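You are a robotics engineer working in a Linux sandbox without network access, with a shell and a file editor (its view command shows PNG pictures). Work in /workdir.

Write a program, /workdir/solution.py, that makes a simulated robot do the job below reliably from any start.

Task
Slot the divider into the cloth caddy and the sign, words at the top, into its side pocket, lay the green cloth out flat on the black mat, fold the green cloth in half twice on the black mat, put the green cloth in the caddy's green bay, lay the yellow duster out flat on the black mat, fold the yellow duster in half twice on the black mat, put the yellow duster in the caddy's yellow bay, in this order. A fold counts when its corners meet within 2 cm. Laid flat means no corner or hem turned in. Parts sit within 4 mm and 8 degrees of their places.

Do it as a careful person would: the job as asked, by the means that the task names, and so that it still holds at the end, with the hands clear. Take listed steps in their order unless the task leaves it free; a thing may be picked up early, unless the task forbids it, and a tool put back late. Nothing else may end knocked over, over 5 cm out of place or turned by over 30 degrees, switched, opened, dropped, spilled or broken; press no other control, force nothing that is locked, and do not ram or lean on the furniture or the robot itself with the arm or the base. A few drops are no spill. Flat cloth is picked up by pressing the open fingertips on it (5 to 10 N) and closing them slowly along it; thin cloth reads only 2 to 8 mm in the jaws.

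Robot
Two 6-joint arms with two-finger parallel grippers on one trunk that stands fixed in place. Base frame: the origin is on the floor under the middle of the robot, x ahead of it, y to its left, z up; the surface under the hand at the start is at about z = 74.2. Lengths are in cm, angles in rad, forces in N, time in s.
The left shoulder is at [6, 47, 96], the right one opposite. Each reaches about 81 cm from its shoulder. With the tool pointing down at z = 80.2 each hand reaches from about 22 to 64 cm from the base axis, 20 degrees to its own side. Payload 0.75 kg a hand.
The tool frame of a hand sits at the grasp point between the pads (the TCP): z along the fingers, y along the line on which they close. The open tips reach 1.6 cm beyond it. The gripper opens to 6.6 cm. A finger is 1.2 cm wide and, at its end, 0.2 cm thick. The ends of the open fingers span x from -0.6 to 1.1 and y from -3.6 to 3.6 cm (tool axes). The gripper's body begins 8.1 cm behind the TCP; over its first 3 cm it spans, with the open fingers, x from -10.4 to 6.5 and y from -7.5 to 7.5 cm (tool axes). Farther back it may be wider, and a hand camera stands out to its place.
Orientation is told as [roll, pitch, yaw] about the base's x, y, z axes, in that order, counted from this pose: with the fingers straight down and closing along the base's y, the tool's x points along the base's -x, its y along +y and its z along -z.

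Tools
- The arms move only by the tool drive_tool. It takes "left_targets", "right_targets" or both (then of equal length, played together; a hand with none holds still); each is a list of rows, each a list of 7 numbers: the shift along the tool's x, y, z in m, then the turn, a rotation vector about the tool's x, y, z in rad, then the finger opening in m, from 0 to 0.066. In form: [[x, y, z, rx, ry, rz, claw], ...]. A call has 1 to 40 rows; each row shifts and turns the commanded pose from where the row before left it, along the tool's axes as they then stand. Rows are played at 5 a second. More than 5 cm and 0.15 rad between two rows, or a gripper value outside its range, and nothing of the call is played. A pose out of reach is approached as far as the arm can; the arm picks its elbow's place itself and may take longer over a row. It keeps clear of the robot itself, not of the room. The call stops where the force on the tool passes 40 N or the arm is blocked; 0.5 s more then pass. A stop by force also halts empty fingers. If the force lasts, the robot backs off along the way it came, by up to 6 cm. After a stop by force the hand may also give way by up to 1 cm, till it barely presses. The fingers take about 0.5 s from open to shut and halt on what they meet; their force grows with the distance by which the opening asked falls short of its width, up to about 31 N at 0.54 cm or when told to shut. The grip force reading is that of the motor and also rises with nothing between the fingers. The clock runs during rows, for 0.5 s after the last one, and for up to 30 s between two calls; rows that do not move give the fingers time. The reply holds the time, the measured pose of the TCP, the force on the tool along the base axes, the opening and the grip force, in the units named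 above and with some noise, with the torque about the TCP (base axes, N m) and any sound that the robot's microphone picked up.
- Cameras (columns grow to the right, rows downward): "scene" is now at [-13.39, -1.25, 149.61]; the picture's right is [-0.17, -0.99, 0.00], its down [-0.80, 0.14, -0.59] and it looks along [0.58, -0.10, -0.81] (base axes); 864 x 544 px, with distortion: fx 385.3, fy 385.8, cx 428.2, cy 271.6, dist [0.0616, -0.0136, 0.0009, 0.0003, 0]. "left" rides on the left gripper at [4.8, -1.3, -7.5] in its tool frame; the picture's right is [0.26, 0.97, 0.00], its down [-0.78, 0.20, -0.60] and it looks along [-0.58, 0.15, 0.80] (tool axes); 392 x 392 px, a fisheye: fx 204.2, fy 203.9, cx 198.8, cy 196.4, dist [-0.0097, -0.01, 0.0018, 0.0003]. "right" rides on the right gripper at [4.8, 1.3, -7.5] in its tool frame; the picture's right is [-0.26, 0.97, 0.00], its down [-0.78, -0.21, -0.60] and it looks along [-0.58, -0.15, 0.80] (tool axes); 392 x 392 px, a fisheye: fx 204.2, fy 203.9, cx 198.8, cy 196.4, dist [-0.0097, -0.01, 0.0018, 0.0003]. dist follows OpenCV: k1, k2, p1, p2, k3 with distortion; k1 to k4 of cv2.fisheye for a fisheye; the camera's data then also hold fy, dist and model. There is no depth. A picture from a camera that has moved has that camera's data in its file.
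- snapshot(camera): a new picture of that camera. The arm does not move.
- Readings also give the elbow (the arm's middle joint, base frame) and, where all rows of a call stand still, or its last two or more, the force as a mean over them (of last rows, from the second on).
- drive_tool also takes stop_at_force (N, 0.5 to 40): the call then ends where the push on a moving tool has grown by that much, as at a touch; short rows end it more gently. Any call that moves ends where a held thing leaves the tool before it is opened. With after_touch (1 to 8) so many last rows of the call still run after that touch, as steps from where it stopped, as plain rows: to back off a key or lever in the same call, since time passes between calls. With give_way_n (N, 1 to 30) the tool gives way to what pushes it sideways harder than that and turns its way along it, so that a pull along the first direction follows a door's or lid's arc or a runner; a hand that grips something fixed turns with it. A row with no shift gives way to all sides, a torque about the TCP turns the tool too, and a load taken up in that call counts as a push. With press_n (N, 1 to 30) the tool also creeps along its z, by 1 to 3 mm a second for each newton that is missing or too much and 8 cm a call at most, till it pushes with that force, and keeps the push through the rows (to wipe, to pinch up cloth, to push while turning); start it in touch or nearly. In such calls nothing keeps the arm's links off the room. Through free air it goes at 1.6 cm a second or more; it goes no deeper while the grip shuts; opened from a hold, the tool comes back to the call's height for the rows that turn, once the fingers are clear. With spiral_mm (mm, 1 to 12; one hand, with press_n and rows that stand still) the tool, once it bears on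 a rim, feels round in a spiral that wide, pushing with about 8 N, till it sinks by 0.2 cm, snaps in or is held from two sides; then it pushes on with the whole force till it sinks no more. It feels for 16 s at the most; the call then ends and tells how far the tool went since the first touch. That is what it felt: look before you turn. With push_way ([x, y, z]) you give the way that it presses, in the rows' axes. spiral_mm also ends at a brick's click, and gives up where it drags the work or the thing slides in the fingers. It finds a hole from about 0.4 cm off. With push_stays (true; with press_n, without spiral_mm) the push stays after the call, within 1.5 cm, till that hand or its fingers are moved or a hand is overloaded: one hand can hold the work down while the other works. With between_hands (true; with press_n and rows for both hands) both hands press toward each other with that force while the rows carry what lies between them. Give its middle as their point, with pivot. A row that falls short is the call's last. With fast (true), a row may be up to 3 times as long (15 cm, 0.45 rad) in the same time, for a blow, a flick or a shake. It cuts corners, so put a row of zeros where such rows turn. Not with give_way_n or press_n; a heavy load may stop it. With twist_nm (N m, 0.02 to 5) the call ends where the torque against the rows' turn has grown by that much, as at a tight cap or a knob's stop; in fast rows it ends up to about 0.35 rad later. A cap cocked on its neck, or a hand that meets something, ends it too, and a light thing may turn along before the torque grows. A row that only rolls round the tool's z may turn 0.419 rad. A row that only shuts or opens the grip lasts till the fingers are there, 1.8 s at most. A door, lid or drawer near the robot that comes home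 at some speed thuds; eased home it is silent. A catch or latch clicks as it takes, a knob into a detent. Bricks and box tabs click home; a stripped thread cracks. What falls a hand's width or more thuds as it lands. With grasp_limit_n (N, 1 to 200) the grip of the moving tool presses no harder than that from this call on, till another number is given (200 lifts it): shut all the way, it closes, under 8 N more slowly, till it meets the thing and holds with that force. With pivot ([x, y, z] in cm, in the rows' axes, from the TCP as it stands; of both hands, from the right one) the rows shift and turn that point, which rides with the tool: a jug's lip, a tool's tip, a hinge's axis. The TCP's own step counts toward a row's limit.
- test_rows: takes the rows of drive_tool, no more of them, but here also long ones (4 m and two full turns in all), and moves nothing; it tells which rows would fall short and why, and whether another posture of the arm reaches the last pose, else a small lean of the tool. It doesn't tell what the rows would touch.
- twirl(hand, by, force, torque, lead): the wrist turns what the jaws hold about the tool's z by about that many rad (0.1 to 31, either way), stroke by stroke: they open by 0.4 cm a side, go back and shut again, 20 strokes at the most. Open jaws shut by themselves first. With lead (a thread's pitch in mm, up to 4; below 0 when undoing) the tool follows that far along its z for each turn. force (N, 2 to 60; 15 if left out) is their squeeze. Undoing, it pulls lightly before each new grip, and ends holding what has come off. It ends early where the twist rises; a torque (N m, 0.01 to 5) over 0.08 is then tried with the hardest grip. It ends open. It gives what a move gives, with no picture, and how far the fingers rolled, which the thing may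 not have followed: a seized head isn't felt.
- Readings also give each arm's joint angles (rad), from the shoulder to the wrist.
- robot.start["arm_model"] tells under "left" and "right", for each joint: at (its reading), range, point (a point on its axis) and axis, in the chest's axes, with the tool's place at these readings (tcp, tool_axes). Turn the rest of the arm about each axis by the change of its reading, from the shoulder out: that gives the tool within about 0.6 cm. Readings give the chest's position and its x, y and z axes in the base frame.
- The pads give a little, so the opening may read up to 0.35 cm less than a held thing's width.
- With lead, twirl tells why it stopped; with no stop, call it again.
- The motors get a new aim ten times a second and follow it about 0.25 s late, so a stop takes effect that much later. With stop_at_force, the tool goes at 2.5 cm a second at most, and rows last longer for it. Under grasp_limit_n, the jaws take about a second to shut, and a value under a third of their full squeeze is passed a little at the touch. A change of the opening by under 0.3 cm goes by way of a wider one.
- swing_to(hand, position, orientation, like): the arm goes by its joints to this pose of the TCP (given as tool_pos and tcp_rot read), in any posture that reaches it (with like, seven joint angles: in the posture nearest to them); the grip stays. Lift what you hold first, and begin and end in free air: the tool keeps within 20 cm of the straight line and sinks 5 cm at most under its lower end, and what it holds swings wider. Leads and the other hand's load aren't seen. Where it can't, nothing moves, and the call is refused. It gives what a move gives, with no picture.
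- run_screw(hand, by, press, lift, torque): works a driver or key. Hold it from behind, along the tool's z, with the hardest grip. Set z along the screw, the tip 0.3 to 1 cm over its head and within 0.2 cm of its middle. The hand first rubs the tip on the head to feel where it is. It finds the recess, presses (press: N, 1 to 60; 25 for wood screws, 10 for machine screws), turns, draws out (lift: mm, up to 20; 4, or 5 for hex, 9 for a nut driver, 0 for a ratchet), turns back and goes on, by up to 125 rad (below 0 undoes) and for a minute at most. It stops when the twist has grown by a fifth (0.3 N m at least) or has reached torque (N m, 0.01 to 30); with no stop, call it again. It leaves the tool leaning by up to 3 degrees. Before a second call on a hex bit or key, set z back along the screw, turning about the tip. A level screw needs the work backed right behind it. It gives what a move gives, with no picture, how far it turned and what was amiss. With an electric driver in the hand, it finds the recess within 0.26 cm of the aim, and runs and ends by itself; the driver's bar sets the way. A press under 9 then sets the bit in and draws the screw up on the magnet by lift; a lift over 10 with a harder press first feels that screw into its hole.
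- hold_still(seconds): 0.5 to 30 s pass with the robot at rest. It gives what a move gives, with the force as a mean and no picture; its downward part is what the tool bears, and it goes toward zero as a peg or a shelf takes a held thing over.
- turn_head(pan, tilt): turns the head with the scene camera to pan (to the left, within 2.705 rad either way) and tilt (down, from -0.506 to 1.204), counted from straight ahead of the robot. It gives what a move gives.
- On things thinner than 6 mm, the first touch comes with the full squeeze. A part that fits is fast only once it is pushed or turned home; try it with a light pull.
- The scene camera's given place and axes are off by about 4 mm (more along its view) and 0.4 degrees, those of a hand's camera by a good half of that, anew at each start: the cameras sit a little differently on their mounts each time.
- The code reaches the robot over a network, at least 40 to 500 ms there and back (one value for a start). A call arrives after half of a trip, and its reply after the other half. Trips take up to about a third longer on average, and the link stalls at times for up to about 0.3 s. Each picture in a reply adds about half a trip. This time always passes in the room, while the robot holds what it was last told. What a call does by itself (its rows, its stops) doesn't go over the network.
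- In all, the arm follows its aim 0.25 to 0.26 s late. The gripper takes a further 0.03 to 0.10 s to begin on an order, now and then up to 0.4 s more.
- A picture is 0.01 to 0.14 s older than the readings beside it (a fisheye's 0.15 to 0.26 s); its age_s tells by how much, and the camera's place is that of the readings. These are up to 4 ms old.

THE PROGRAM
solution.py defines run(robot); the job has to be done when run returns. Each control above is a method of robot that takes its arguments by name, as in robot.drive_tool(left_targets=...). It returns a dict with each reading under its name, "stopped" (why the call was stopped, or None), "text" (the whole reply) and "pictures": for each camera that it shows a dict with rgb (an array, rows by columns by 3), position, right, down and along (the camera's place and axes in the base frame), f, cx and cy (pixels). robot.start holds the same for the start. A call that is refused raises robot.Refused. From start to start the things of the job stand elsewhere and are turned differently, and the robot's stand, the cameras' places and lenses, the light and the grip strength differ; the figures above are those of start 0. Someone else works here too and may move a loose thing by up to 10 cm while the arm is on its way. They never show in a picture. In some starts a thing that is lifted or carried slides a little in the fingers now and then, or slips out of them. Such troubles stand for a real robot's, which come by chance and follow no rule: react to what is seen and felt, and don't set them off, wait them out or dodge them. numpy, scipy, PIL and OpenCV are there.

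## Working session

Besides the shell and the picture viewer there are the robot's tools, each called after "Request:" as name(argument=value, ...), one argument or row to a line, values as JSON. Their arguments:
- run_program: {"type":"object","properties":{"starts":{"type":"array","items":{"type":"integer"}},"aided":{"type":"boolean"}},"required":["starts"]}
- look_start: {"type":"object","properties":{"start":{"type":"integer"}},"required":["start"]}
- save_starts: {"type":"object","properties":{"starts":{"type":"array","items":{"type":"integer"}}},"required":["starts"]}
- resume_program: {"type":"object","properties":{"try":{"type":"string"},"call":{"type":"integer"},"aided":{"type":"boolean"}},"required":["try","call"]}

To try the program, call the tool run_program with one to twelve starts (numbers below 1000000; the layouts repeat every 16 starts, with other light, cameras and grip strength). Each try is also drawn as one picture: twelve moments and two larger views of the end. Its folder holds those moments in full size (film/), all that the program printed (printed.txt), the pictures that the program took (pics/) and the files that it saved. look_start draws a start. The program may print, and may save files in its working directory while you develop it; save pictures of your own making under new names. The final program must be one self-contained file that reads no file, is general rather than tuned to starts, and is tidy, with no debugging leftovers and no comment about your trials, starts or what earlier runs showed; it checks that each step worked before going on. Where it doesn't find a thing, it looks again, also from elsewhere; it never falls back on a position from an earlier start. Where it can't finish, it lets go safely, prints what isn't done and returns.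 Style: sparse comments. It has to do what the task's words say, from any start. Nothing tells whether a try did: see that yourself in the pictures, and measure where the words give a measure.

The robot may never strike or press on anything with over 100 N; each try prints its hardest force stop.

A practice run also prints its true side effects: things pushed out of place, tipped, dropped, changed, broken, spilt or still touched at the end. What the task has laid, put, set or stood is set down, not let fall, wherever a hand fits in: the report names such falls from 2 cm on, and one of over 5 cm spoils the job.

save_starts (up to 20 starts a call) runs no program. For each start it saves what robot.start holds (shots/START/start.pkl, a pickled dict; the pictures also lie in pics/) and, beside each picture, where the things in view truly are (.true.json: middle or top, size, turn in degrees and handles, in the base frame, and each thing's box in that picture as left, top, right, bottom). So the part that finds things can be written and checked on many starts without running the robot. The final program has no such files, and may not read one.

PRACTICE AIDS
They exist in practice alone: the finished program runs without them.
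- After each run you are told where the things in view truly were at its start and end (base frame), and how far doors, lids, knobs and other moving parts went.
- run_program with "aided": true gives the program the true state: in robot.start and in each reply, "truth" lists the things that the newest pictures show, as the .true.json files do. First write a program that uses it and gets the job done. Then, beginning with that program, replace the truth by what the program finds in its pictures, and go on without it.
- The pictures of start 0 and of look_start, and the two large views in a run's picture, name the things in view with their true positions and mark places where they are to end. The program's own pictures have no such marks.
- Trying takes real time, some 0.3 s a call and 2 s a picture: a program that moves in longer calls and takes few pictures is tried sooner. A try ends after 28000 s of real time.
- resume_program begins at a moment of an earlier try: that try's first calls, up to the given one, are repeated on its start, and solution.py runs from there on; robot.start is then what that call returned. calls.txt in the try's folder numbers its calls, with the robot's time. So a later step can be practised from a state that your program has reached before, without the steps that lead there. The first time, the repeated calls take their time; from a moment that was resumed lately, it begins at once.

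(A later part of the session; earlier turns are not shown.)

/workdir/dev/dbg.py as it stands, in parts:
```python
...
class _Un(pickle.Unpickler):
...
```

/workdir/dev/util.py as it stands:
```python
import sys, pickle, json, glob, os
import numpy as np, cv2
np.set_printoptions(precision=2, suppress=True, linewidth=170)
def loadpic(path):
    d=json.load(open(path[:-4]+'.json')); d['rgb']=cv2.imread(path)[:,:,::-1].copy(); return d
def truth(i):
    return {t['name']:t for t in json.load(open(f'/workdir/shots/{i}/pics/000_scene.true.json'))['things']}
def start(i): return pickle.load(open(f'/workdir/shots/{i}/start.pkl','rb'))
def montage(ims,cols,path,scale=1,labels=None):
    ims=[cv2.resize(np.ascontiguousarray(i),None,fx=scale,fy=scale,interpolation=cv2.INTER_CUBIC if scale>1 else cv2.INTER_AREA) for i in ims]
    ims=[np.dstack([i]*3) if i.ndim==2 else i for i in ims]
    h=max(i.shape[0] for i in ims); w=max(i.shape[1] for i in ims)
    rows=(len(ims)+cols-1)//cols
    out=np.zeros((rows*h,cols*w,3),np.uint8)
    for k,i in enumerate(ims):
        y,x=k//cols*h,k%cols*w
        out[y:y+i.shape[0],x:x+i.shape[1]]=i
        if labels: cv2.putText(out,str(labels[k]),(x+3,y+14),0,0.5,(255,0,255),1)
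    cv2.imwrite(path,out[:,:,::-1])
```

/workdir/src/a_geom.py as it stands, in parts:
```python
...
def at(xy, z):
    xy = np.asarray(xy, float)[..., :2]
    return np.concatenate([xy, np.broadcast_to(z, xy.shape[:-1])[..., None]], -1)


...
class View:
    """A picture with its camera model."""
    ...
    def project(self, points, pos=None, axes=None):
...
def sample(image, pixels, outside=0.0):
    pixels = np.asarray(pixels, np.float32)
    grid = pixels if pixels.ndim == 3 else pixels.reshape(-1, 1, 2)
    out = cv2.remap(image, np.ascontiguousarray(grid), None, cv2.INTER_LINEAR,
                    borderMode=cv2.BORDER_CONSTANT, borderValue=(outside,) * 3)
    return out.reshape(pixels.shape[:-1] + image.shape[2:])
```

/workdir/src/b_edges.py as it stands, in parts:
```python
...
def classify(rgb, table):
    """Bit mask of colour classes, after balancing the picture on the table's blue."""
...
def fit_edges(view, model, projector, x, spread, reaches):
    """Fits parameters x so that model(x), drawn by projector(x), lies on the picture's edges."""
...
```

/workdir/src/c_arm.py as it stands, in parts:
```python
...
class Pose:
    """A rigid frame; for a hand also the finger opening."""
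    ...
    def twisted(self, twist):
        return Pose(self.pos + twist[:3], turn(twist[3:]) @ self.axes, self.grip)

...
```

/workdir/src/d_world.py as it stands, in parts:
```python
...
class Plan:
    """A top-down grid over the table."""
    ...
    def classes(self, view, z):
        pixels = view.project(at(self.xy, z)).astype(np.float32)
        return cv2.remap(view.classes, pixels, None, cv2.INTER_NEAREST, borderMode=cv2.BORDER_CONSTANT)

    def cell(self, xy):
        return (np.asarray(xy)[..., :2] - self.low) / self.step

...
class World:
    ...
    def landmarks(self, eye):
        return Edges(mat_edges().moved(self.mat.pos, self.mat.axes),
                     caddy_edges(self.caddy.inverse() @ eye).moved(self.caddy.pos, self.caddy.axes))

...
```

Request:
run_program(
  starts=[18,19,22,23,24,25,27,28,29,30,31,33],
  aided=true,
)

```text
start 18: the program ran to its end; ended at 197 s after 145 calls; force stops 0; side effects: none; picture: runs/023_start18/film.png
truly, at the start (base frame, cm): red divider middle [54.6, -0.7, 76.7], turned -90.0 degrees; white sign middle [50.0, 8.1, 77.7], turned -125.0 degrees; green cloth middle [38.3, 35.3, 77.0], its own corners [[44.4, 42.5, 74.8], [35.5, 38.1, 74.3], [31.3, 28.3, 74.3], [43.6, 43.6, 78.7]], 19% lying open; black mat top [47.7, 3.5, 74.2], turned -90.0 degrees; caddy's green bay top [38.4, -26.0, 74.4], turned -90.0 degrees; yellow duster middle [56.7, 34.0, 75.5], its own corners [[58.2, 41.0, 74.1], [60.7, 29.9, 74.1], [59.5, 29.0, 77.2], [52.8, 45.1, 74.2]], 31% lying open; caddy's yellow bay top [57.6, -26.0, 74.4], turned -90.0 degrees; cloth caddy middle [48.0, -27.0, 76.0], turned -90.0 degrees
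truly, at the end (base frame, cm): red divider middle [48.0, -25.9, 76.9], turned -90.0 degrees; white sign middle [48.0, -36.3, 77.9], turned -180.0 degrees; green cloth middle [38.3, 35.3, 77.0], its own corners [[44.4, 42.5, 74.8], [35.5, 38.1, 74.3], [31.3, 28.3, 74.3], [43.6, 43.6, 78.7]], 19% lying open; black mat top [47.7, 3.5, 74.2], turned -90.0 degrees; caddy's green bay top [38.4, -26.0, 74.4], turned -90.0 degrees; yellow duster middle [56.7, 34.0, 75.5], its own corners [[58.2, 41.0, 74.1], [60.7, 29.9, 74.1], [59.5, 29.0, 77.2], [52.8, 45.1, 74.2]], 31% lying open; caddy's yellow bay top [57.6, -26.0, 74.4], turned -90.0 degrees; cloth caddy middle [48.0, -27.0, 76.0], turned -90.0 degrees

start 19: the program ran to its end; ended at 143 s after 90 calls; force stops 0; side effects: none; picture: runs/023_start19/film.png
truly, at the start (base frame, cm): red divider middle [53.5, 7.5, 76.7], turned -82.0 degrees; white sign middle [49.8, -9.1, 77.7], turned -130.0 degrees; green cloth middle [37.9, 29.4, 76.9], its own corners [[43.7, 36.2, 74.7], [35.7, 32.0, 74.3], [30.5, 24.0, 74.4], [44.0, 36.7, 76.0]], 19% lying open; black mat top [47.7, 3.5, 74.2], turned -90.0 degrees; caddy's green bay top [38.4, -26.0, 74.4], turned -90.0 degrees; yellow duster middle [56.7, 34.0, 75.5], its own corners [[58.2, 41.0, 74.1], [60.7, 29.9, 74.1], [59.5, 29.0, 77.2], [52.8, 45.1, 74.2]], 31% lying open; caddy's yellow bay top [57.6, -26.0, 74.4], turned -90.0 degrees; cloth caddy middle [48.0, -27.0, 76.0], turned -90.0 degrees
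truly, at the end (base frame, cm): red divider middle [48.1, -25.9, 76.9], turned -90.0 degrees; white sign middle [48.1, -36.3, 77.9], turned -180.0 degrees; green cloth middle [37.9, 29.4, 76.9], its own corners [[43.7, 36.2, 74.7], [35.7, 32.0, 74.3], [30.5, 24.0, 74.4], [44.0, 36.7, 76.0]], 19% lying open; black mat top [47.7, 3.5, 74.2], turned -90.0 degrees; caddy's green bay top [38.4, -26.0, 74.4], turned -90.0 degrees; yellow duster middle [56.7, 34.0, 75.5], its own corners [[58.2, 41.0, 74.1], [60.7, 29.9, 74.1], [59.5, 29.0, 77.2], [52.8, 45.1, 74.2]], 31% lying open; caddy's yellow bay top [57.6, -26.0, 74.4], turned -90.0 degrees; cloth caddy middle [48.0, -27.0, 76.0], turned -90.0 degrees

start 22: the program ran to its end; ended at 121 s after 81 calls; force stops 0; side effects: none; picture: runs/023_start22/film.png
truly, at the start (base frame, cm): red divider middle [54.7, -0.6, 76.7], turned -116.0 degrees; white sign middle [42.1, -18.2, 77.7], turned -108.0 degrees; green cloth middle [37.4, 25.9, 76.9], its own corners [[43.6, 32.6, 74.4], [35.0, 28.3, 74.3], [30.1, 21.3, 74.7], [41.3, 35.4, 78.7]], 20% lying open; black mat top [47.7, -6.5, 74.2], turned -90.0 degrees; caddy's green bay top [38.4, -36.0, 74.4], turned -90.0 degrees; yellow duster middle [56.7, 24.0, 75.5], its own corners [[58.2, 31.0, 74.1], [60.7, 19.9, 74.1], [59.5, 19.0, 77.2], [52.8, 35.1, 74.2]], 31% lying open; caddy's yellow bay top [57.6, -36.0, 74.4], turned -90.0 degrees; cloth caddy middle [48.0, -37.0, 76.0], turned -90.0 degrees
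truly, at the end (base frame, cm): red divider middle [48.0, -36.0, 76.9], turned -90.0 degrees; white sign middle [48.0, -46.3, 77.9], turned -180.0 degrees; green cloth middle [37.4, 25.9, 76.9], its own corners [[43.6, 32.6, 74.4], [35.0, 28.3, 74.3], [30.1, 21.3, 74.7], [41.3, 35.4, 78.7]], 20% lying open; black mat top [47.7, -6.5, 74.2], turned -90.0 degrees; caddy's green bay top [38.4, -36.0, 74.4], turned -90.0 degrees; yellow duster middle [56.7, 24.0, 75.5], its own corners [[58.2, 31.0, 74.1], [60.7, 19.9, 74.1], [59.5, 19.0, 77.2], [52.8, 35.1, 74.2]], 31% lying open; caddy's yellow bay top [57.6, -36.0, 74.4], turned -90.0 degrees; cloth caddy middle [48.0, -37.0, 76.0], turned -90.0 degrees

start 23: the program ran to its end; ended at 123 s after 87 calls; force stops 0; side effects: none; picture: runs/023_start23/film.png
truly, at the start (base frame, cm): red divider middle [51.0, -12.0, 76.7], turned -112.0 degrees; white sign middle [42.6, -7.8, 77.7], turned -126.0 degrees; green cloth middle [38.4, 17.8, 77.0], its own corners [[44.5, 24.8, 74.5], [35.7, 19.9, 74.3], [31.2, 13.0, 74.5], [42.3, 27.3, 79.6]], 20% lying open; black mat top [47.7, -6.5, 74.2], turned -90.0 degrees; caddy's green bay top [38.4, -36.0, 74.4], turned -90.0 degrees; yellow duster middle [56.7, 24.0, 75.5], its own corners [[58.2, 31.0, 74.1], [60.7, 19.9, 74.1], [59.5, 19.0, 77.2], [52.8, 35.1, 74.2]], 31% lying open; caddy's yellow bay top [57.6, -36.0, 74.4], turned -90.0 degrees; cloth caddy middle [48.0, -37.0, 76.0], turned -90.0 degrees
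truly, at the end (base frame, cm): red divider middle [48.1, -36.0, 76.9], turned -90.0 degrees; white sign middle [48.1, -46.3, 77.9], turned -180.0 degrees; green cloth middle [38.4, 17.8, 77.0], its own corners [[44.5, 24.8, 74.5], [35.7, 19.9, 74.3], [31.2, 13.0, 74.5], [42.3, 27.3, 79.6]], 20% lying open; black mat top [47.7, -6.5, 74.2], turned -90.0 degrees; caddy's green bay top [38.4, -36.0, 74.4], turned -90.0 degrees; yellow duster middle [56.7, 24.0, 75.5], its own corners [[58.2, 31.0, 74.1], [60.7, 19.9, 74.1], [59.5, 19.0, 77.2], [52.8, 35.1, 74.2]], 31% lying open; caddy's yellow bay top [57.6, -36.0, 74.4], turned -90.0 degrees; cloth caddy middle [48.0, -37.0, 76.0], turned -90.0 degrees

start 24: the program ran to its end; ended at 127 s after 96 calls; force stops 0; side effects: none; picture: runs/023_start24/film.png
truly, at the start (base frame, cm): red divider middle [52.8, -5.1, 76.7], turned -94.0 degrees; white sign middle [48.5, 0.2, 77.7], turned -69.0 degrees; green cloth middle [34.3, 30.0, 76.9], its own corners [[40.6, 36.7, 74.5], [31.8, 32.2, 74.3], [26.2, 25.2, 74.9], [38.2, 39.3, 77.9]], 20% lying open; black mat top [47.7, -1.5, 74.2], turned -90.0 degrees; caddy's green bay top [38.4, -31.0, 74.4], turned -90.0 degrees; yellow duster middle [63.1, 30.5, 75.7], its own corners [[66.1, 37.8, 74.1], [66.4, 25.7, 74.1], [62.4, 30.7, 77.0], [60.3, 42.1, 74.3]], 31% lying open; caddy's yellow bay top [57.6, -31.0, 74.4], turned -90.0 degrees; cloth caddy middle [48.0, -32.0, 76.0], turned -90.0 degrees
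truly, at the end (base frame, cm): red divider middle [48.1, -30.8, 76.9], turned -90.0 degrees; white sign middle [48.1, -41.2, 77.9], turned 180.0 degrees; green cloth middle [34.3, 30.0, 76.9], its own corners [[40.6, 36.7, 74.5], [31.8, 32.2, 74.3], [26.2, 25.2, 74.9], [38.2, 39.3, 77.9]], 20% lying open; black mat top [47.7, -1.5, 74.2], turned -90.0 degrees; caddy's green bay top [38.5, -31.0, 74.4], turned -90.0 degrees; yellow duster middle [63.1, 30.5, 75.7], its own corners [[66.1, 37.8, 74.1], [66.4, 25.7, 74.1], [62.4, 30.7, 77.0], [60.3, 42.1, 74.3]], 31% lying open; caddy's yellow bay top [57.7, -31.0, 74.4], turned -90.0 degrees; cloth caddy middle [48.1, -32.0, 76.0], turned -90.0 degrees

start 25: the program ran to its end; ended at 109 s after 83 calls; force stops 0; side effects: none; picture: runs/023_start25/film.png
truly, at the start (base frame, cm): red divider middle [57.9, -12.5, 76.7], turned -65.0 degrees; white sign middle [49.6, -6.8, 77.7], turned -86.0 degrees; green cloth middle [34.9, 25.7, 76.9], its own corners [[38.7, 34.0, 74.7], [31.5, 27.7, 74.3], [29.7, 17.9, 74.3], [35.9, 35.7, 77.7]], 19% lying open; black mat top [47.7, -6.5, 74.2], turned -90.0 degrees; caddy's green bay top [38.4, -36.0, 74.4], turned -90.0 degrees; yellow duster middle [56.7, 24.0, 75.5], its own corners [[58.2, 31.0, 74.1], [60.7, 19.9, 74.1], [59.5, 19.0, 77.2], [52.8, 35.1, 74.2]], 31% lying open; caddy's yellow bay top [57.6, -36.0, 74.4], turned -90.0 degrees
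truly, at the end (base frame, cm): red divider middle [48.1, -36.0, 76.9], turned -90.0 degrees; white sign middle [48.0, -46.4, 77.9], turned 180.0 degrees; green cloth middle [34.9, 25.7, 76.9], its own corners [[38.7, 34.0, 74.7], [31.5, 27.7, 74.3], [29.7, 17.9, 74.3], [35.9, 35.7, 77.7]], 19% lying open; black mat top [47.7, -6.5, 74.2], turned -90.0 degrees; caddy's green bay top [38.4, -36.0, 74.4], turned -90.0 degrees; yellow duster middle [56.7, 24.0, 75.5], its own corners [[58.2, 31.0, 74.1], [60.7, 19.9, 74.1], [59.5, 19.0, 77.2], [52.8, 35.1, 74.2]], 31% lying open; caddy's yellow bay top [57.6, -36.0, 74.4], turned -90.0 degrees; cloth caddy middle [48.0, -37.0, 76.0], turned -90.0 degrees

start 27: the program ran to its end; ended at 117 s after 80 calls; force stops 0; side effects: none; picture: runs/023_start27/film.png
truly, at the start (base frame, cm): red divider middle [44.3, -0.6, 76.7], turned -91.0 degrees; white sign middle [54.5, -16.9, 77.7], turned -75.0 degrees; green cloth middle [37.8, 28.5, 77.0], its own corners [[42.5, 36.0, 74.4], [34.8, 30.4, 74.3], [31.6, 21.8, 74.3], [40.3, 38.1, 77.6]], 18% lying open; black mat top [47.7, -6.5, 74.2], turned -90.0 degrees; caddy's green bay top [38.4, -36.0, 74.4], turned -90.0 degrees; yellow duster middle [56.7, 24.0, 75.5], its own corners [[58.2, 31.0, 74.1], [60.7, 20.0, 74.1], [59.5, 19.0, 77.2], [52.7, 35.1, 74.2]], 31% lying open; caddy's yellow bay top [57.6, -36.0, 74.4], turned -90.0 degrees; cloth caddy middle [48.0, -37.0, 76.0], turned -90.0 degrees
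truly, at the end (base frame, cm): red divider middle [48.1, -35.9, 76.9], turned -90.0 degrees; white sign middle [48.1, -46.2, 77.9], turned -180.0 degrees; green cloth middle [37.8, 28.5, 77.0], its own corners [[42.5, 36.0, 74.4], [34.8, 30.4, 74.3], [31.6, 21.8, 74.3], [40.3, 38.1, 77.6]], 18% lying open; black mat top [47.7, -6.5, 74.2], turned -90.0 degrees; caddy's green bay top [38.4, -36.0, 74.4], turned -90.0 degrees; yellow duster middle [56.7, 24.0, 75.5], its own corners [[58.2, 31.0, 74.1], [60.7, 20.0, 74.1], [59.5, 19.0, 77.2], [52.7, 35.1, 74.2]], 31% lying open; caddy's yellow bay top [57.6, -36.0, 74.4], turned -90.0 degrees; cloth caddy middle [48.0, -37.0, 76.0], turned -90.0 degrees

start 28: the program ran to its end; ended at 134 s after 81 calls; force stops 0; side effects: none; picture: runs/023_start28/film.png
truly, at the start (base frame, cm): red divider middle [54.9, -1.1, 76.7], turned -95.0 degrees; white sign middle [53.3, -18.8, 77.7], turned -119.0 degrees; green cloth middle [38.3, 17.8, 76.9], its own corners [[44.6, 23.9, 74.6], [36.1, 20.5, 74.3], [30.8, 12.3, 74.5], [44.4, 26.4, 77.9]], 19% lying open; black mat top [47.7, -6.5, 74.2], turned -90.0 degrees; caddy's green bay top [38.4, -36.0, 74.4], turned -90.0 degrees; yellow duster middle [56.7, 24.0, 75.5], its own corners [[58.2, 31.0, 74.1], [60.7, 19.9, 74.1], [59.5, 19.0, 77.2], [52.8, 35.1, 74.2]], 31% lying open; caddy's yellow bay top [57.6, -36.0, 74.4], turned -90.0 degrees
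truly, at the end (base frame, cm): red divider middle [47.9, -35.9, 76.9], turned -90.0 degrees; white sign middle [48.1, -46.2, 77.9], turned -180.0 degrees; green cloth middle [38.3, 17.8, 76.9], its own corners [[44.6, 23.9, 74.6], [36.1, 20.5, 74.3], [30.8, 12.3, 74.5], [44.4, 26.4, 77.9]], 19% lying open; black mat top [47.7, -6.5, 74.2], turned -90.0 degrees; caddy's green bay top [38.4, -36.0, 74.4], turned -90.0 degrees; yellow duster middle [56.7, 24.0, 75.5], its own corners [[58.2, 31.0, 74.1], [60.7, 19.9, 74.1], [59.5, 19.0, 77.2], [52.8, 35.1, 74.2]], 31% lying open; caddy's yellow bay top [57.6, -36.0, 74.4], turned -90.0 degrees; cloth caddy middle [48.0, -37.0, 76.0], turned -90.0 degrees

start 29: the program ran to its end; ended at 109 s after 86 calls; force stops 0; side effects: none; picture: runs/023_start29/film.png
truly, at the start (base frame, cm): red divider middle [47.3, 8.9, 76.7], turned -74.0 degrees; white sign middle [39.6, -7.8, 77.7], turned -89.0 degrees; green cloth middle [35.8, 35.8, 76.9], its own corners [[39.2, 44.3, 74.5], [32.0, 37.4, 74.3], [30.4, 28.5, 74.3], [37.3, 45.7, 78.0]], 19% lying open; black mat top [47.7, 3.5, 74.2], turned -90.0 degrees; caddy's green bay top [38.4, -26.0, 74.4], turned -90.0 degrees; yellow duster middle [62.2, 33.0, 75.6], its own corners [[64.2, 41.1, 74.1], [66.0, 28.5, 74.1], [61.8, 31.9, 77.7], [58.2, 44.5, 74.1]], 33% lying open; caddy's yellow bay top [57.6, -26.0, 74.4], turned -90.0 degrees; cloth caddy middle [48.0, -27.0, 76.0], turned -90.0 degrees
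truly, at the end (base frame, cm): red divider middle [48.1, -26.1, 76.9], turned -90.0 degrees; white sign middle [48.1, -36.3, 77.9], turned -180.0 degrees; green cloth middle [35.8, 35.8, 76.9], its own corners [[39.2, 44.3, 74.5], [32.0, 37.4, 74.3], [30.4, 28.5, 74.3], [37.3, 45.7, 78.0]], 19% lying open; black mat top [47.7, 3.5, 74.2], turned -90.0 degrees; caddy's green bay top [38.4, -26.0, 74.4], turned -90.0 degrees; yellow duster middle [62.2, 33.0, 75.6], its own corners [[64.2, 41.1, 74.1], [66.0, 28.5, 74.1], [61.8, 31.9, 77.7], [58.2, 44.5, 74.1]], 33% lying open; caddy's yellow bay top [57.6, -26.0, 74.4], turned -90.0 degrees; cloth caddy middle [48.0, -27.0, 76.0], turned -90.0 degrees

start 30: the program ran to its end; ended at 112 s after 82 calls; force stops 0; side effects: none; picture: runs/023_start30/film.png
truly, at the start (base frame, cm): red divider middle [54.3, -2.1, 76.7], turned -76.0 degrees; white sign middle [47.5, -6.7, 77.7], turned -92.0 degrees; green cloth middle [37.2, 26.5, 76.9], its own corners [[41.3, 34.3, 74.6], [34.1, 28.4, 74.3], [31.5, 18.8, 74.3], [39.6, 36.3, 78.5]], 18% lying open; black mat top [47.7, -6.5, 74.2], turned -90.0 degrees; caddy's green bay top [38.4, -36.0, 74.4], turned -90.0 degrees; yellow duster middle [56.7, 24.0, 75.5], its own corners [[58.2, 31.0, 74.1], [60.7, 20.0, 74.1], [59.5, 19.0, 77.2], [52.7, 35.1, 74.2]], 31% lying open; caddy's yellow bay top [57.6, -36.0, 74.4], turned -90.0 degrees; cloth caddy middle [48.0, -37.0, 76.0], turned -90.0 degrees
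truly, at the end (base frame, cm): red divider middle [48.0, -35.9, 76.9], turned -90.0 degrees; white sign middle [48.1, -46.3, 77.9], turned -180.0 degrees; green cloth middle [37.2, 26.5, 76.9], its own corners [[41.3, 34.3, 74.6], [34.1, 28.4, 74.3], [31.5, 18.8, 74.3], [39.6, 36.3, 78.5]], 18% lying open; black mat top [47.7, -6.5, 74.2], turned -90.0 degrees; caddy's green bay top [38.4, -36.0, 74.4], turned -90.0 degrees; yellow duster middle [56.7, 24.0, 75.5], its own corners [[58.2, 31.0, 74.1], [60.7, 20.0, 74.1], [59.5, 19.0, 77.2], [52.7, 35.1, 74.2]], 31% lying open; caddy's yellow bay top [57.6, -36.0, 74.4], turned -90.0 degrees; cloth caddy middle [48.0, -37.0, 76.0], turned -90.0 degrees

start 31: the program ran to its end; ended at 121 s after 83 calls; force stops 0; side effects: none; picture: runs/023_start31/film.png
truly, at the start (base frame, cm): red divider middle [48.2, 9.0, 76.7], turned -80.0 degrees; white sign middle [39.5, -6.8, 77.7], turned -110.0 degrees; green cloth middle [35.2, 38.9, 77.0], its own corners [[40.9, 45.8, 74.4], [32.3, 41.6, 74.3], [28.6, 33.0, 74.3], [39.4, 47.8, 77.1]], 18% lying open; black mat top [47.7, 3.5, 74.2], turned -90.0 degrees; caddy's green bay top [38.4, -26.0, 74.4], turned -90.0 degrees; yellow duster middle [61.2, 33.9, 75.7], its own corners [[62.8, 41.0, 74.1], [65.8, 29.6, 74.1], [62.3, 34.1, 78.4], [55.6, 44.5, 74.1]], 29% lying open; caddy's yellow bay top [57.6, -26.0, 74.4], turned -90.0 degrees; cloth caddy middle [48.0, -27.0, 76.0], turned -90.0 degrees
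truly, at the end (base frame, cm): red divider middle [48.1, -25.9, 76.9], turned -90.0 degrees; white sign middle [48.1, -36.3, 77.9], turned -179.0 degrees; green cloth middle [35.2, 38.9, 77.0], its own corners [[40.9, 45.8, 74.4], [32.3, 41.6, 74.3], [28.6, 33.0, 74.3], [39.4, 47.8, 77.1]], 18% lying open; black mat top [47.7, 3.5, 74.2], turned -90.0 degrees; caddy's green bay top [38.4, -26.0, 74.4], turned -90.0 degrees; yellow duster middle [61.2, 33.9, 75.7], its own corners [[62.8, 41.0, 74.1], [65.8, 29.6, 74.1], [62.3, 34.1, 78.4], [55.6, 44.5, 74.1]], 29% lying open; caddy's yellow bay top [57.6, -26.0, 74.4], turned -90.0 degrees; cloth caddy middle [48.0, -27.0, 76.0], turned -90.0 degrees

start 33: the program ran to its end; ended at 108 s after 78 calls; force stops 0; side effects: none; picture: runs/023_start33/film.png
truly, at the start (base frame, cm): red divider middle [52.1, -8.3, 76.7], turned -116.0 degrees; white sign middle [42.7, -10.6, 77.7], turned -76.0 degrees; green cloth middle [37.0, 18.4, 77.0], its own corners [[42.8, 25.4, 74.6], [33.9, 20.5, 74.3], [29.9, 11.3, 74.8], [40.1, 28.1, 79.7]], 20% lying open; black mat top [47.7, -6.5, 74.2], turned -90.0 degrees; caddy's green bay top [38.4, -36.0, 74.4], turned -90.0 degrees; yellow duster middle [56.7, 24.0, 75.5], its own corners [[58.2, 31.0, 74.1], [60.7, 20.0, 74.1], [59.5, 19.0, 77.2], [52.7, 35.1, 74.2]], 31% lying open; caddy's yellow bay top [57.6, -36.0, 74.4], turned -90.0 degrees; cloth caddy middle [48.0, -37.0, 76.0], turned -90.0 degrees
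truly, at the end (base frame, cm): red divider middle [48.1, -35.9, 76.9], turned -90.0 degrees; white sign middle [48.1, -46.3, 77.9], turned -180.0 degrees; green cloth middle [37.0, 18.4, 77.0], its own corners [[42.8, 25.4, 74.6], [33.9, 20.5, 74.3], [29.9, 11.3, 74.8], [40.1, 28.1, 79.7]], 20% lying open; black mat top [47.7, -6.5, 74.2], turned -90.0 degrees; caddy's green bay top [38.5, -36.0, 74.4], turned -90.0 degrees; yellow duster middle [56.7, 24.0, 75.5], its own corners [[58.2, 31.0, 74.1], [60.7, 20.0, 74.1], [59.5, 19.0, 77.2], [52.7, 35.1, 74.2]], 31% lying open; caddy's yellow bay top [57.7, -36.0, 74.4], turned -90.0 degrees; cloth caddy middle [48.1, -37.0, 76.0], turned -90.0 degrees
```

```bash
cd /workdir; for r in runs/023_*; do echo == $r; grep -v '^     \[\|miss\|down\|press' $r/log.txt | cut -c1-150; done
```

```text
== runs/023_start18
divider (array([55.39,  0.03, 76.7 ]), 89.69805586428147, array([0., 0., 1.]))
   in_hand [-1.68  0.08  3.28] [-0.05  0.08 -0.03  0.03 -0.14  0.21] 1.09
   in_hand [-1.7   0.07  3.31] [-0.02 -0.    0.03  0.12  0.    0.03] 1.09
   in_hand [-1.66  0.07  3.28] [ 0.04  0.   -0.03 -0.06  0.36  0.11] 1.09
   SEAT [-0.05 -0.1   0.06  0.09  0.2  -0.04] 90
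divider (array([ 48.78, -25.33,  76.94]), 89.88601874623753, array([-0.01, -0.01,  1.  ]))
T 73.3
sign (array([50.86,  8.8 , 77.7 ]), 53.68460856393615, array([0., 0., 1.]))
   in_hand [ 0.25 -0.09  3.79] [ 0.   -0.09  0.1   0.3  -1.43 -0.03] 1.09
   in_hand [ 0.27 -0.12  3.83] [ 0.01 -0.03  0.03  0.1   0.18  0.  ] 1.09
sign (array([35.36, -1.53, 77.7 ]), 67.16388700669202, array([0., 0., 1.]))
   in_hand [-0.15  0.02  3.13] [-0.11  0.02  0.09  0.03  2.16  0.01] 1.09
   in_hand [-0.1  -0.05  3.11] [ 0.05 -0.07 -0.03  0.19 -0.44 -0.05] 1.09
   in_hand [0.03 0.1  3.2 ] [ 0.13  0.15  0.09 -0.51 -0.49 -0.01] 1.09
   SEAT [ 0.78  0.31 -2.29 -0.54 -0.52  0.18] 41
   in_hand [0.06 0.1  3.17] [ 0.03  0.   -0.03 -0.03 -0.05 -0.06] 1.09
   in_hand [0.05 0.08 2.99] [-0.   -0.02 -0.18 -0.05  0.83 -0.06] 1.09
   SEAT [-0.51 -0.05 -2.32 -0.07 -0.06  0.11] 0
   in_hand [0.05 0.09 2.98] [-0.01  0.01 -0.01 -0.06  0.1   0.04] 1.09
   ! 125 175.3 ['the right tool went since the first touch: [-0.21, 0.01, -0.01]']
   in_hand [0.08 0.01 3.06] [ 0.03 -0.08  0.08  0.33  3.28  0.06] 1.09
   SEAT [-0.53 -0.31 -2.46 -0.33  0.02 -0.47] 0
   in_hand [0.05 0.01 3.1 ] [-0.03 -0.    0.04  0.   -0.49 -0.04] 1.09
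   in_hand [-0.02 -0.03  3.06] [-0.07 -0.04 -0.04  0.17  1.06 -0.04] 1.09
   SEAT [-0.62  0.08  0.01 -0.13 -0.25 -0.42] 0
sign (array([ 48.76, -35.64,  77.74]), -0.1596759779175752, array([-0.,  0.,  1.]))
T 196.6
CHECKPOINT 145 plates t 196.6
== runs/023_start19
divider (array([52.65,  7.2 , 76.7 ]), 97.78212930257907, array([0., 0., 1.]))
   in_hand [-3.82  0.01  3.89] [-0.25  0.01 -0.14  0.29 -2.55 -0.01] 1.1
   in_hand [-3.95 -0.01  3.96] [-0.13 -0.02  0.06  0.3  -0.11 -0.12] 1.1
   in_hand [-3.89 -0.04  3.87] [ 0.06 -0.03 -0.09  0.06 -0.18  0.2 ] 1.1
   SEAT [-0.1  -0.22  0.05 -0.4   0.08 -0.04] 67
divider (array([ 47.13, -26.41,  76.99]), 90.12528918271839, array([-0.  , -0.01,  1.  ]))
T 81.0
sign (array([48.97, -9.43, 77.7 ]), 49.022365670973045, array([0., 0., 1.]))
   in_hand [0.14 0.05 3.02] [ 0.07  0.05 -0.18 -0.34  0.16  0.04] 1.09
   in_hand [0.11 0.04 3.25] [-0.03 -0.01  0.23  0.15  0.55  0.05] 1.09
   in_hand [0.02 0.04 3.15] [-0.09  0.   -0.1  -0.04 -0.4  -0.01] 1.09
   SEAT [-0.12 -0.24 -2.14 -0.03  0.49 -0.64] 0
   in_hand [0.02 0.04 3.2 ] [ 0.    0.01  0.06 -0.04  0.24 -0.  ] 1.09
   in_hand [-0.04  0.02  3.26] [-0.06 -0.02  0.06  0.12 -0.33  0.02] 1.09
   SEAT [-0.2  -0.15  0.14  0.04  0.23 -0.04] 0
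sign (array([ 47.16, -36.72,  77.93]), 0.11505701360004514, array([-0.01,  0.  ,  1.  ]))
T 142.1
CHECKPOINT 90 plates t 142.1
== runs/023_start22
divider (array([55.64, -0.16, 76.7 ]), 63.7416828657, array([0., 0., 1.]))
   in_hand [-2.35 -0.05  2.55] [ 0.19 -0.05  0.12  0.49 -0.05 -0.15] 1.09
   in_hand [-2.39 -0.06  2.64] [-0.03 -0.01  0.08  0.27 -0.06  0.14] 1.09
   in_hand [-2.36 -0.04  2.53] [ 0.03  0.03 -0.1  -0.11  0.11 -0.02] 1.09
   SEAT [-0.04 -0.09 -0.01 -0.14  0.4   0.01] 75
divider (array([ 49.1 , -35.63,  76.98]), 90.34485935591839, array([-0.01, -0.03,  1.  ]))
T 78.8
sign (array([ 43.12, -17.86,  77.7 ]), 72.73238668373615, array([0., 0., 1.]))
   in_hand [-0.01 -0.04  3.04] [ 0.03 -0.04 -0.07  0.09  0.2  -0.03] 1.09
   in_hand [0.1  0.04 3.38] [ 0.11  0.08  0.34 -0.12  0.52  0.  ] 1.07
   in_hand [ 0.08 -0.02  3.31] [-0.02 -0.06 -0.07  0.18  0.02 -0.02] 1.07
   SEAT [-0.24  0.36 -0.07  0.27  0.78 -0.07] 0
sign (array([ 49.16, -45.94,  77.82]), 0.3082598345005124, array([-0.01, -0.  ,  1.  ]))
T 120.5
CHECKPOINT 81 plates t 120.5
== runs/023_start23
divider (array([ 50.65, -11.36,  76.7 ]), 68.24072035406247, array([0., 0., 1.]))
   in_hand [-3.09 -0.01  1.89] [ 0.16 -0.01  0.16  0.68 -1.29 -0.32] 1.12
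   in_hand [-3.1   0.03  1.88] [-0.01  0.04 -0.01  0.39  0.29 -0.05] 1.12
   in_hand [-3.1   0.02  1.69] [ 0.   -0.01 -0.19 -0.35 -0.31  0.07] 1.12
   SEAT [-0.09 -0.06  0.05 -0.69  0.02  0.04] 76
divider (array([ 47.63, -35.31,  77.01]), 90.09692571813468, array([-0.  , -0.03,  1.  ]))
T 75.2
sign (array([42.27, -7.11, 77.7 ]), 54.258787452444615, array([0., 0., 1.]))
   in_hand [0.25 0.05 3.5 ] [-0.04  0.05 -0.06 -0.24  0.17  0.06] 1.09
   in_hand [0.27 0.01 3.5 ] [ 0.02 -0.04 -0.    0.09  0.1   0.  ] 1.09
   in_hand [ 0.22 -0.07  3.53] [-0.05 -0.08  0.03  0.34  0.22  0.01] 1.09
   SEAT [-0.3   0.04  0.06  0.32  0.58  0.1 ] 0
sign (array([ 47.65, -45.63,  77.9 ]), 0.08566174028181693, array([-0.01, -0.01,  1.  ]))
T 122.8
CHECKPOINT 87 plates t 122.8
== runs/023_start24
divider (array([52.69, -5.34, 76.7 ]), 85.59396383312634, array([0., 0., 1.]))
   in_hand [-2.81 -0.08  2.  ] [-0.06 -0.08 -0.07 -0.08 -0.07  0.19] 1.1
   in_hand [-2.69 -0.11  2.25] [ 0.12 -0.02  0.25  0.13  1.65  0.59] 1.1
   in_hand [-2.86 -0.03  1.85] [-0.17  0.08 -0.4  -0.17 -4.22 -0.47] 1.1
   SEAT [-0.17  0.03 -2.77 -4.93  0.35  0.72] 105
   in_hand [-2.8  -0.08  1.82] [ 0.06 -0.05 -0.03  0.11  0.1  -0.05] 1.1
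   in_hand [-2.83 -0.04  1.9 ] [-0.02  0.04  0.08 -0.21 -0.28 -0.04] 1.1
   SEAT [-0.09 -0.14  0.02 -0.58  0.02  0.08] 72
divider (array([ 47.63, -31.27,  77.07]), 89.60633064706717, array([-0.01, -0.01,  1.  ]))
T 85.0
sign (array([48.42, -0.08, 77.7 ]), 112.76160629540307, array([0., 0., 1.]))
   in_hand [0.91 0.05 3.12] [-0.03  0.05  0.01 -0.14 -0.24  0.08] 1.1
   in_hand [ 0.84 -0.01  3.1 ] [-0.07 -0.06 -0.02  0.21  0.13  0.01] 1.1
   in_hand [ 0.53 -0.11  2.99] [-0.31 -0.1  -0.11  0.39 -0.2  -0.03] 1.1
   SEAT [-0.56  0.1  -0.11  0.66  0.69  0.31] 0
sign (array([ 47.56, -41.58,  77.92]), -0.4226036234825831, array([-0.01, -0.03,  1.  ]))
T 126.6
CHECKPOINT 96 plates t 126.6
== runs/023_start25
divider (array([ 58.84, -11.89,  76.7 ]), 115.84301121012196, array([0., 0., 1.]))
   in_hand [-3.17  0.04  2.15] [ 0.08  0.04  0.37  0.08  0.02 -0.4 ] 1.1
   in_hand [-3.18  0.06  1.98] [-0.01  0.02 -0.17  0.2  -0.9  -0.17] 1.1
   in_hand [-3.24  0.06  1.79] [-0.05  0.   -0.2  -0.28 -1.05  0.21] 1.1
   SEAT [-0.1   0.    0.03 -0.87  0.14 -0.02] 67
divider (array([ 49.05, -35.43,  76.98]), 90.29379226572323, array([ 0.  , -0.02,  1.  ]))
T 69.0
sign (array([50.52, -6.24, 77.7 ]), 93.28771989596709, array([0., 0., 1.]))
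   in_hand [ 0.18 -0.07  3.22] [-0.12 -0.07  0.03  0.31  1.56  0.02] 1.09
   in_hand [ 0.31 -0.05  3.35] [ 0.13  0.02  0.13 -0.07  0.01  0.  ] 1.09
   in_hand [ 0.45 -0.    3.33] [ 0.14  0.05 -0.02 -0.2   0.83  0.01] 1.09
   SEAT [-0.23  0.23 -0.07  0.12  0.22  0.43] 0
sign (array([ 49.1 , -45.76,  77.98]), 0.27783753203003825, array([-0., -0.,  1.]))
T 108.4
CHECKPOINT 83 plates t 108.4
== runs/023_start27
divider (array([44.3 ,  0.32, 76.7 ]), 88.88361085596871, array([0., 0., 1.]))
   in_hand [-3.1   0.13  1.45] [ 0.29  0.13 -0.03 -0.34  1.29  0.12] 1.1
   in_hand [-2.99  0.11  1.5 ] [ 0.11 -0.02  0.05  0.04 -0.72 -0.18] 1.1
   in_hand [-2.98  0.13  1.59] [ 0.01  0.02  0.09 -0.16 -0.43 -0.16] 1.1
   SEAT [-0.08 -0.05  0.01 -0.58  0.1   0.1 ] 68
divider (array([ 48.2 , -35.06,  77.07]), 90.43167979449376, array([-0.  , -0.03,  1.  ]))
T 71.1
sign (array([ 54.62, -15.92,  77.7 ]), 106.39671621136212, array([0., 0., 1.]))
   in_hand [-0.01  0.04  2.74] [ 0.1   0.04 -0.15 -0.25  0.42 -0.06] 1.06
   in_hand [0.11 0.02 3.04] [ 0.11 -0.01  0.3   0.17  1.22  0.06] 1.06
   in_hand [-0.06 -0.06  2.91] [-0.16 -0.09 -0.13  0.3   0.13 -0.04] 1.06
   SEAT [-0.41  0.05 -0.17  0.13  0.76 -0.17] 0
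sign (array([ 48.29, -45.37,  77.95]), 0.4129261238947031, array([-0.01, -0.03,  1.  ]))
T 116.4
CHECKPOINT 80 plates t 116.4
== runs/023_start28
divider (array([54.86, -0.95, 76.7 ]), 84.88969761650047, array([0., 0., 1.]))
   in_hand [-1.84  0.1   3.11] [-0.07  0.1  -0.02 -0.39 -0.09  0.19] 1.12
   in_hand [-1.79  0.08  3.22] [ 0.05 -0.02  0.11  0.01 -0.   -0.07] 1.12
   in_hand [-1.84  0.08  3.18] [-0.05 -0.   -0.04  0.    0.12  0.01] 1.12
   SEAT [ 0.04 -0.01  0.03 -0.32  0.59  0.03] 83
divider (array([ 47.65, -35.91,  76.97]), 89.79335281669847, array([ 0.  , -0.01,  1.  ]))
T 89.9
sign (array([ 53.07, -18.69,  77.7 ]), 61.205879412797195, array([0., 0., 1.]))
   in_hand [0.22 0.1  3.25] [ 0.21  0.1  -0.09 -0.5   0.64 -0.02] 1.08
   in_hand [0.32 0.09 3.4 ] [ 0.1  -0.01  0.15  0.09  0.06  0.02] 1.08
   in_hand [ 0.15 -0.03  3.57] [-0.17 -0.12  0.17  0.59  0.05  0.04] 1.08
   SEAT [-0.32 -0.05  0.3   0.55  0.48 -0.17] 0
sign (array([ 47.62, -46.22,  77.82]), -0.22975843089587825, array([-0.01, -0.01,  1.  ]))
T 133.1
CHECKPOINT 81 plates t 133.1
== runs/023_start29
divider (array([47.09,  9.11, 76.7 ]), 106.07715430085922, array([0., 0., 1.]))
   in_hand [-1.76  0.16  3.08] [-0.05  0.16  0.04 -0.4   0.02 -0.22] 1.1
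   in_hand [-1.8   0.08  3.19] [-0.04 -0.08  0.11  0.26 -0.44 -0.02] 1.1
   in_hand [-1.79  0.09  3.18] [ 0.01  0.01 -0.01 -0.04 -0.59 -0.07] 1.1
   SEAT [-0.1  -0.06  0.08 -0.85  0.   -0.08] 84
divider (array([ 47.78, -25.9 ,  77.04]), 90.03184368748485, array([-0.  , -0.03,  1.  ]))
T 71.0
sign (array([39.43, -7.58, 77.7 ]), 93.19342090549297, array([0., 0., 1.]))
   in_hand [0.04 0.03 3.55] [0.03 0.03 0.26 0.14 1.07 0.06] 1.08
   in_hand [ 0.07 -0.02  3.6 ] [ 0.03 -0.05  0.04  0.22 -0.33 -0.08] 1.08
   in_hand [ 0.02 -0.06  3.6 ] [-0.05 -0.04  0.01  0.17 -0.33 -0.03] 1.08
   SEAT [-0.47 -0.02  0.3  -0.08  0.99 -0.32] 0
sign (array([ 47.8 , -36.21,  77.81]), 0.03587852479807459, array([-0.01, -0.01,  1.  ]))
T 109.4
CHECKPOINT 86 plates t 109.4
== runs/023_start30
divider (array([54.72, -1.69, 76.7 ]), 103.88774343921123, array([0., 0., 1.]))
   in_hand [-1.81  0.05  3.18] [ 0.17  0.05 -0.   -0.03  0.16  0.15] 1.1
   in_hand [-1.79  0.08  3.24] [ 0.02  0.02  0.06 -0.04 -0.14 -0.01] 1.1
   in_hand [-1.8   0.09  3.17] [-0.    0.01 -0.08 -0.05  0.33  0.05] 1.1
   SEAT [-0.02 -0.13  0.   -0.1   0.5  -0.27] 89
divider (array([ 48.33, -35.69,  76.96]), 89.90717793072456, array([-0.01, -0.01,  1.  ]))
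T 72.5
sign (array([47.9 , -6.27, 77.7 ]), 88.8142106532852, array([0., 0., 1.]))
   in_hand [-0.34 -0.04  2.89] [ 0.   -0.04  0.06  0.17  2.09  0.03] 1.1
   in_hand [-0.22 -0.04  3.01] [ 0.13  0.    0.12 -0.02 -0.05 -0.01] 1.1
   in_hand [-0.23 -0.09  2.94] [-0.02 -0.05 -0.07  0.18  0.97 -0.02] 1.08
   SEAT [-0.33  0.04 -0.01  0.25  0.18 -0.48] 0
sign (array([ 48.31, -46.01,  77.92]), -0.12684865732367237, array([-0.01, -0.02,  1.  ]))
T 112.2
CHECKPOINT 82 plates t 112.2
== runs/023_start31
divider (array([47.75,  9.1 , 76.7 ]), 100.43345153133714, array([0., 0., 1.]))
   in_hand [-2.17  0.1   2.85] [-0.06  0.1   0.11 -0.41  0.09 -0.26] 1.11
   in_hand [-2.19  0.14  2.84] [-0.02  0.04 -0.01  0.17 -0.73 -0.19] 1.11
   in_hand [-2.27  0.1   2.78] [-0.08 -0.04 -0.06  0.07 -0.38  0.19] 1.11
   SEAT [-0.06 -0.23  0.03 -0.43  0.42  0.06] 75
divider (array([ 47.52, -26.01,  77.03]), 90.02949721199857, array([-0.  , -0.03,  1.  ]))
T 79.6
sign (array([39.08, -6.77, 77.7 ]), 67.78398872422085, array([0., 0., 1.]))
   in_hand [-0.04 -0.01  3.36] [ 0.04 -0.01  0.04  0.09  1.9   0.08] 1.09
   in_hand [-0.13 -0.01  3.45] [-0.08  0.    0.09  0.02 -0.52  0.03] 1.09
   in_hand [-0.02  0.05  3.44] [ 0.11  0.06 -0.01 -0.23  0.68 -0.05] 1.09
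   SEAT [-0.27 -0.06  0.1  -0.4   0.09 -0.52] 0
sign (array([ 47.53, -36.33,  77.94]), 0.007624788635977288, array([-0.01, -0.02,  1.  ]))
T 121.0
CHECKPOINT 83 plates t 121.0
== runs/023_start33
divider (array([52.28, -8.4 , 76.7 ]), 64.11617748453823, array([0., 0., 1.]))
   in_hand [-3.48  0.01  1.49] [ 0.14  0.01  0.09 -0.33 -0.36  0.04] 1.1
   in_hand [-3.42 -0.05  1.54] [ 0.06 -0.06  0.04  0.09 -0.32 -0.07] 1.1
   in_hand [-3.49  0.01  1.36] [-0.07  0.05 -0.18 -0.17 -0.58 -0.07] 1.1
   SEAT [-0.1  -0.08 -0.   -0.65  0.25  0.07] 69
divider (array([ 48.34, -36.19,  77.1 ]), 90.46714408912119, array([-0.  , -0.01,  1.  ]))
T 70.2
sign (array([ 42.93, -10.81,  77.7 ]), 104.0818864849798, array([0., 0., 1.]))
   in_hand [-0.19  0.01  3.21] [ 0.01  0.01  0.02 -0.06 -0.7   0.01] 1.09
   in_hand [-0.32  0.08  3.28] [-0.13  0.07  0.07 -0.18  0.29 -0.  ] 1.09
   in_hand [-0.37  0.03  3.23] [-0.05 -0.05 -0.05  0.18 -0.01 -0.02] 1.09
   SEAT [-0.18  0.08  0.29  0.49  0.03 -0.29] 0
sign (array([ 48.43, -46.5 ,  77.94]), 0.4449476817538665, array([-0.01, -0.02,  1.  ]))
T 108.3
CHECKPOINT 78 plates t 108.3
```

```bash
cd /workdir; grep 'miss\|down\|press' runs/023_start18/log.txt | tail -12 | cut -c1-120;  grep 'miss\|down\|press' runs/023_start19/log.txt | tail -6| cut -c1-120; grep 'miss\|down\|press' runs/023_start24/log.txt | head -3| cut -c1-120; grep -h miss runs/023*/log.txt | awk '{print $NF}' | tr '\n' ' '; python - <<'E'
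exec(open('dev/util.py').read())
fs=sorted(glob.glob('runs/023_start18/pics/*right.png'))[-12:-6]+sorted(glob.glob('runs/023_start19/pics/*right.png'))[-6:-4]
montage([cv2.imread(f)[:300,40:350,::-1] for f in fs],4,'v/a.png',1.1,[f[-13:] for f in fs])
E
```

```text
   miss [ 0.03  0.02  0.23  0.12 -0.19  0.15] 167
   down [-0.09 -0.1  -2.45  0.02  0.19 -0.14] 3.5999999999999996 False [1.3 0.3 3.1]
   press [-0.17 -0.15 -0.05 -0.23  0.45 -0.09] [-0.54 -1.35  5.16]
   miss [ 0.02  0.14  0.15  0.13  0.06 -0.14] 47
   down [ 0.61  0.57 -2.29  0.32 -1.52  0.26] 2.5999999999999996 True [-2.9  0.3  0.9]
   miss [ 0.    0.05 -0.01  0.06 -0.12  0.01] 43
   down [-0.18 -0.1  -2.2   0.06  0.39  0.1 ] 2.5999999999999996 True [0.5 0.7 3.6]
   miss [-0.04  0.04  0.    0.08 -0.04  0.05] 41
   down [-0.14 -0.18 -2.47 -0.22  0.75 -0.1 ] 2.5999999999999996 True [2.5 1.1 2. ]
   miss [ 0.09  0.01  0.07  0.1  -0.05 -0.19] 40
   down [-0.11  0.04 -1.4  -0.16  0.06 -0.3 ] 2.5999999999999996 False [ 0.3 -0.2  2.4]
   press [-0.31  0.05  0.15 -0.15  0.36 -0.33] [-0.65 -0.98  7.02]
   press [-0.08 -0.28  0.17 -0.33  0.11 -0.26] [-0.75 -0.94  4.76]
   miss [-0.2  -0.11  0.06 -0.23  0.25 -0.15] 41
   down [ 0.07 -0.04 -2.06  0.05 -0.27 -0.37] 2.5999999999999996 True [-2.9 -1.1 -0.6]
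   miss [ 0.03  0.06  0.13  0.19 -0.28  0.15] 0
   down [-0.1  -0.13 -1.35 -0.08 -0.21 -0.07] 2.5999999999999996 False [-0.1  0.5  1.5]
   press [-0.14 -0.17  0.08 -0.08 -0.1  -0.06] [-0.8  -0.13  7.45]
   miss [-0.05  0.03  0.16  0.2   0.29 -0.05] 141
   down [-0.04 -0.06 -3.05 -0.17  0.2   0.15] 3.5999999999999996 True [ 3.   1.6 -1.5]
   press [-0.2   0.09 -2.27 -0.56  0.51  1.03] [-3.81 -2.39  6.87]
167 47 43 41 40 138 41 0 144 42 121 42 141 133 52 125 62 123 44 157 60 146 49 141 45 144 52 120 49 
```

View /workdir/v/a.png

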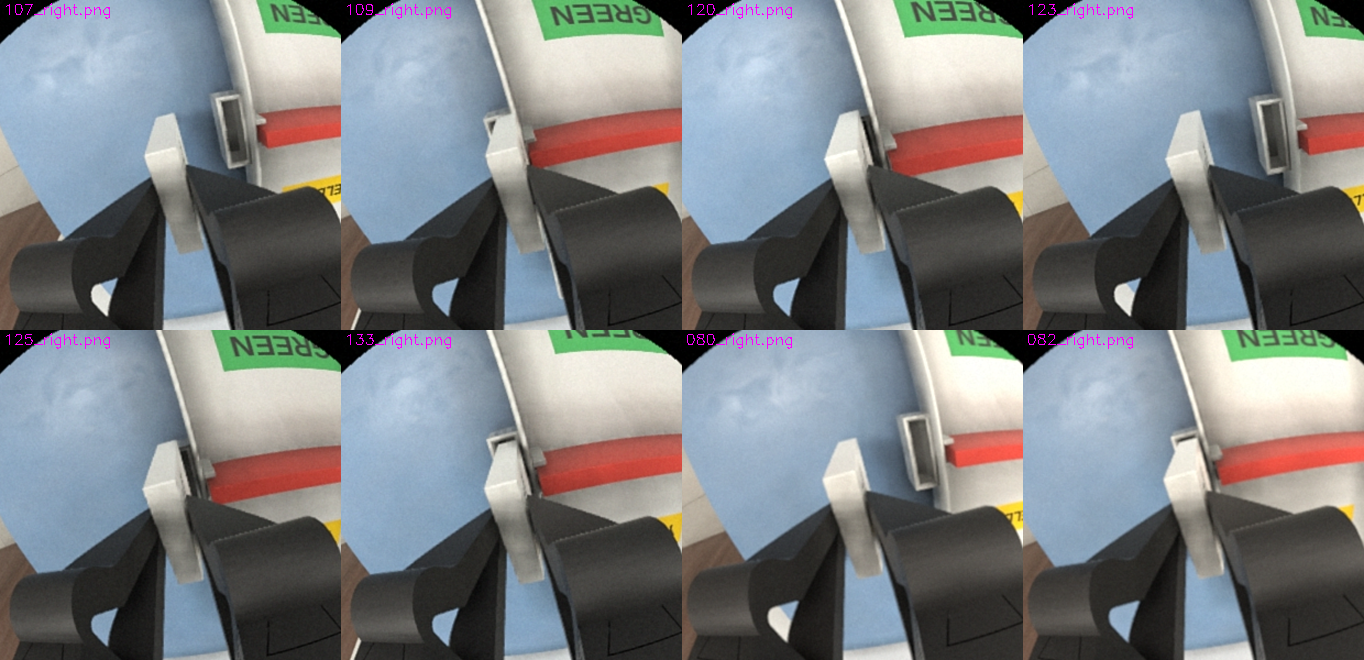

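```bash
cd /workdir; cat > dev/t11.py <<'E'
exec(open('/workdir/dev/util.py').read())
src=''.join(open(f).read() for f in sorted(glob.glob('/workdir/src/[a-y]_*.py')))+open('/workdir/dev/dbg.py').read(); exec(src)
ims=[]
for r in ('023_start22','023_start33','023_start30','023_start27'):
    w=_Un(open(glob.glob(f'/workdir/runs/{r}/ck*.pkl')[0],'rb')).load()[0]
    f=sorted(glob.glob(f'/workdir/runs/{r}/pics/*right.png'))[8]
    v=View(loadpic(f)); v.classes=classify(v.rgb,w.balance['right']); v.classes[200:]=0
    cam=Pose(v.pos,v.axes); e=w.landmarks(v.pos)
    def proj(x):
        l=cam.twisted(x); return lambda p: v.project(p,l.pos,l.axes)
    x,n,_=fit_edges(v,lambda x:e,proj,np.zeros(6),[1.5]*3+[.12]*3,(32,20,12,6,3,2,2)); l=cam.twisted(x); print(f,n)
    p=Plan((-4,-12.5),(4,-8),0.02); im=sample(v.rgb,v.project(w.caddy@at(p.xy,2.8),l.pos,l.axes)).copy()
    for a in (-3,-2.5,2.5,3): im[int(p.cell([a,0])[0]),::3]=(255,0,0)
    for a in (-11.5,-11,-9.5): im[::3,int(p.cell([0,a])[1])]=(255,0,0)
    ims.append(im)
montage(ims,4,'/workdir/v/a.png',1)
E
python dev/t11.py
```

```text
/workdir/runs/023_start22/pics/051_right.png 164
/workdir/runs/023_start33/pics/048_right.png 140
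/workdir/runs/023_start30/pics/048_right.png 179
/workdir/runs/023_start27/pics/047_right.png 145
```

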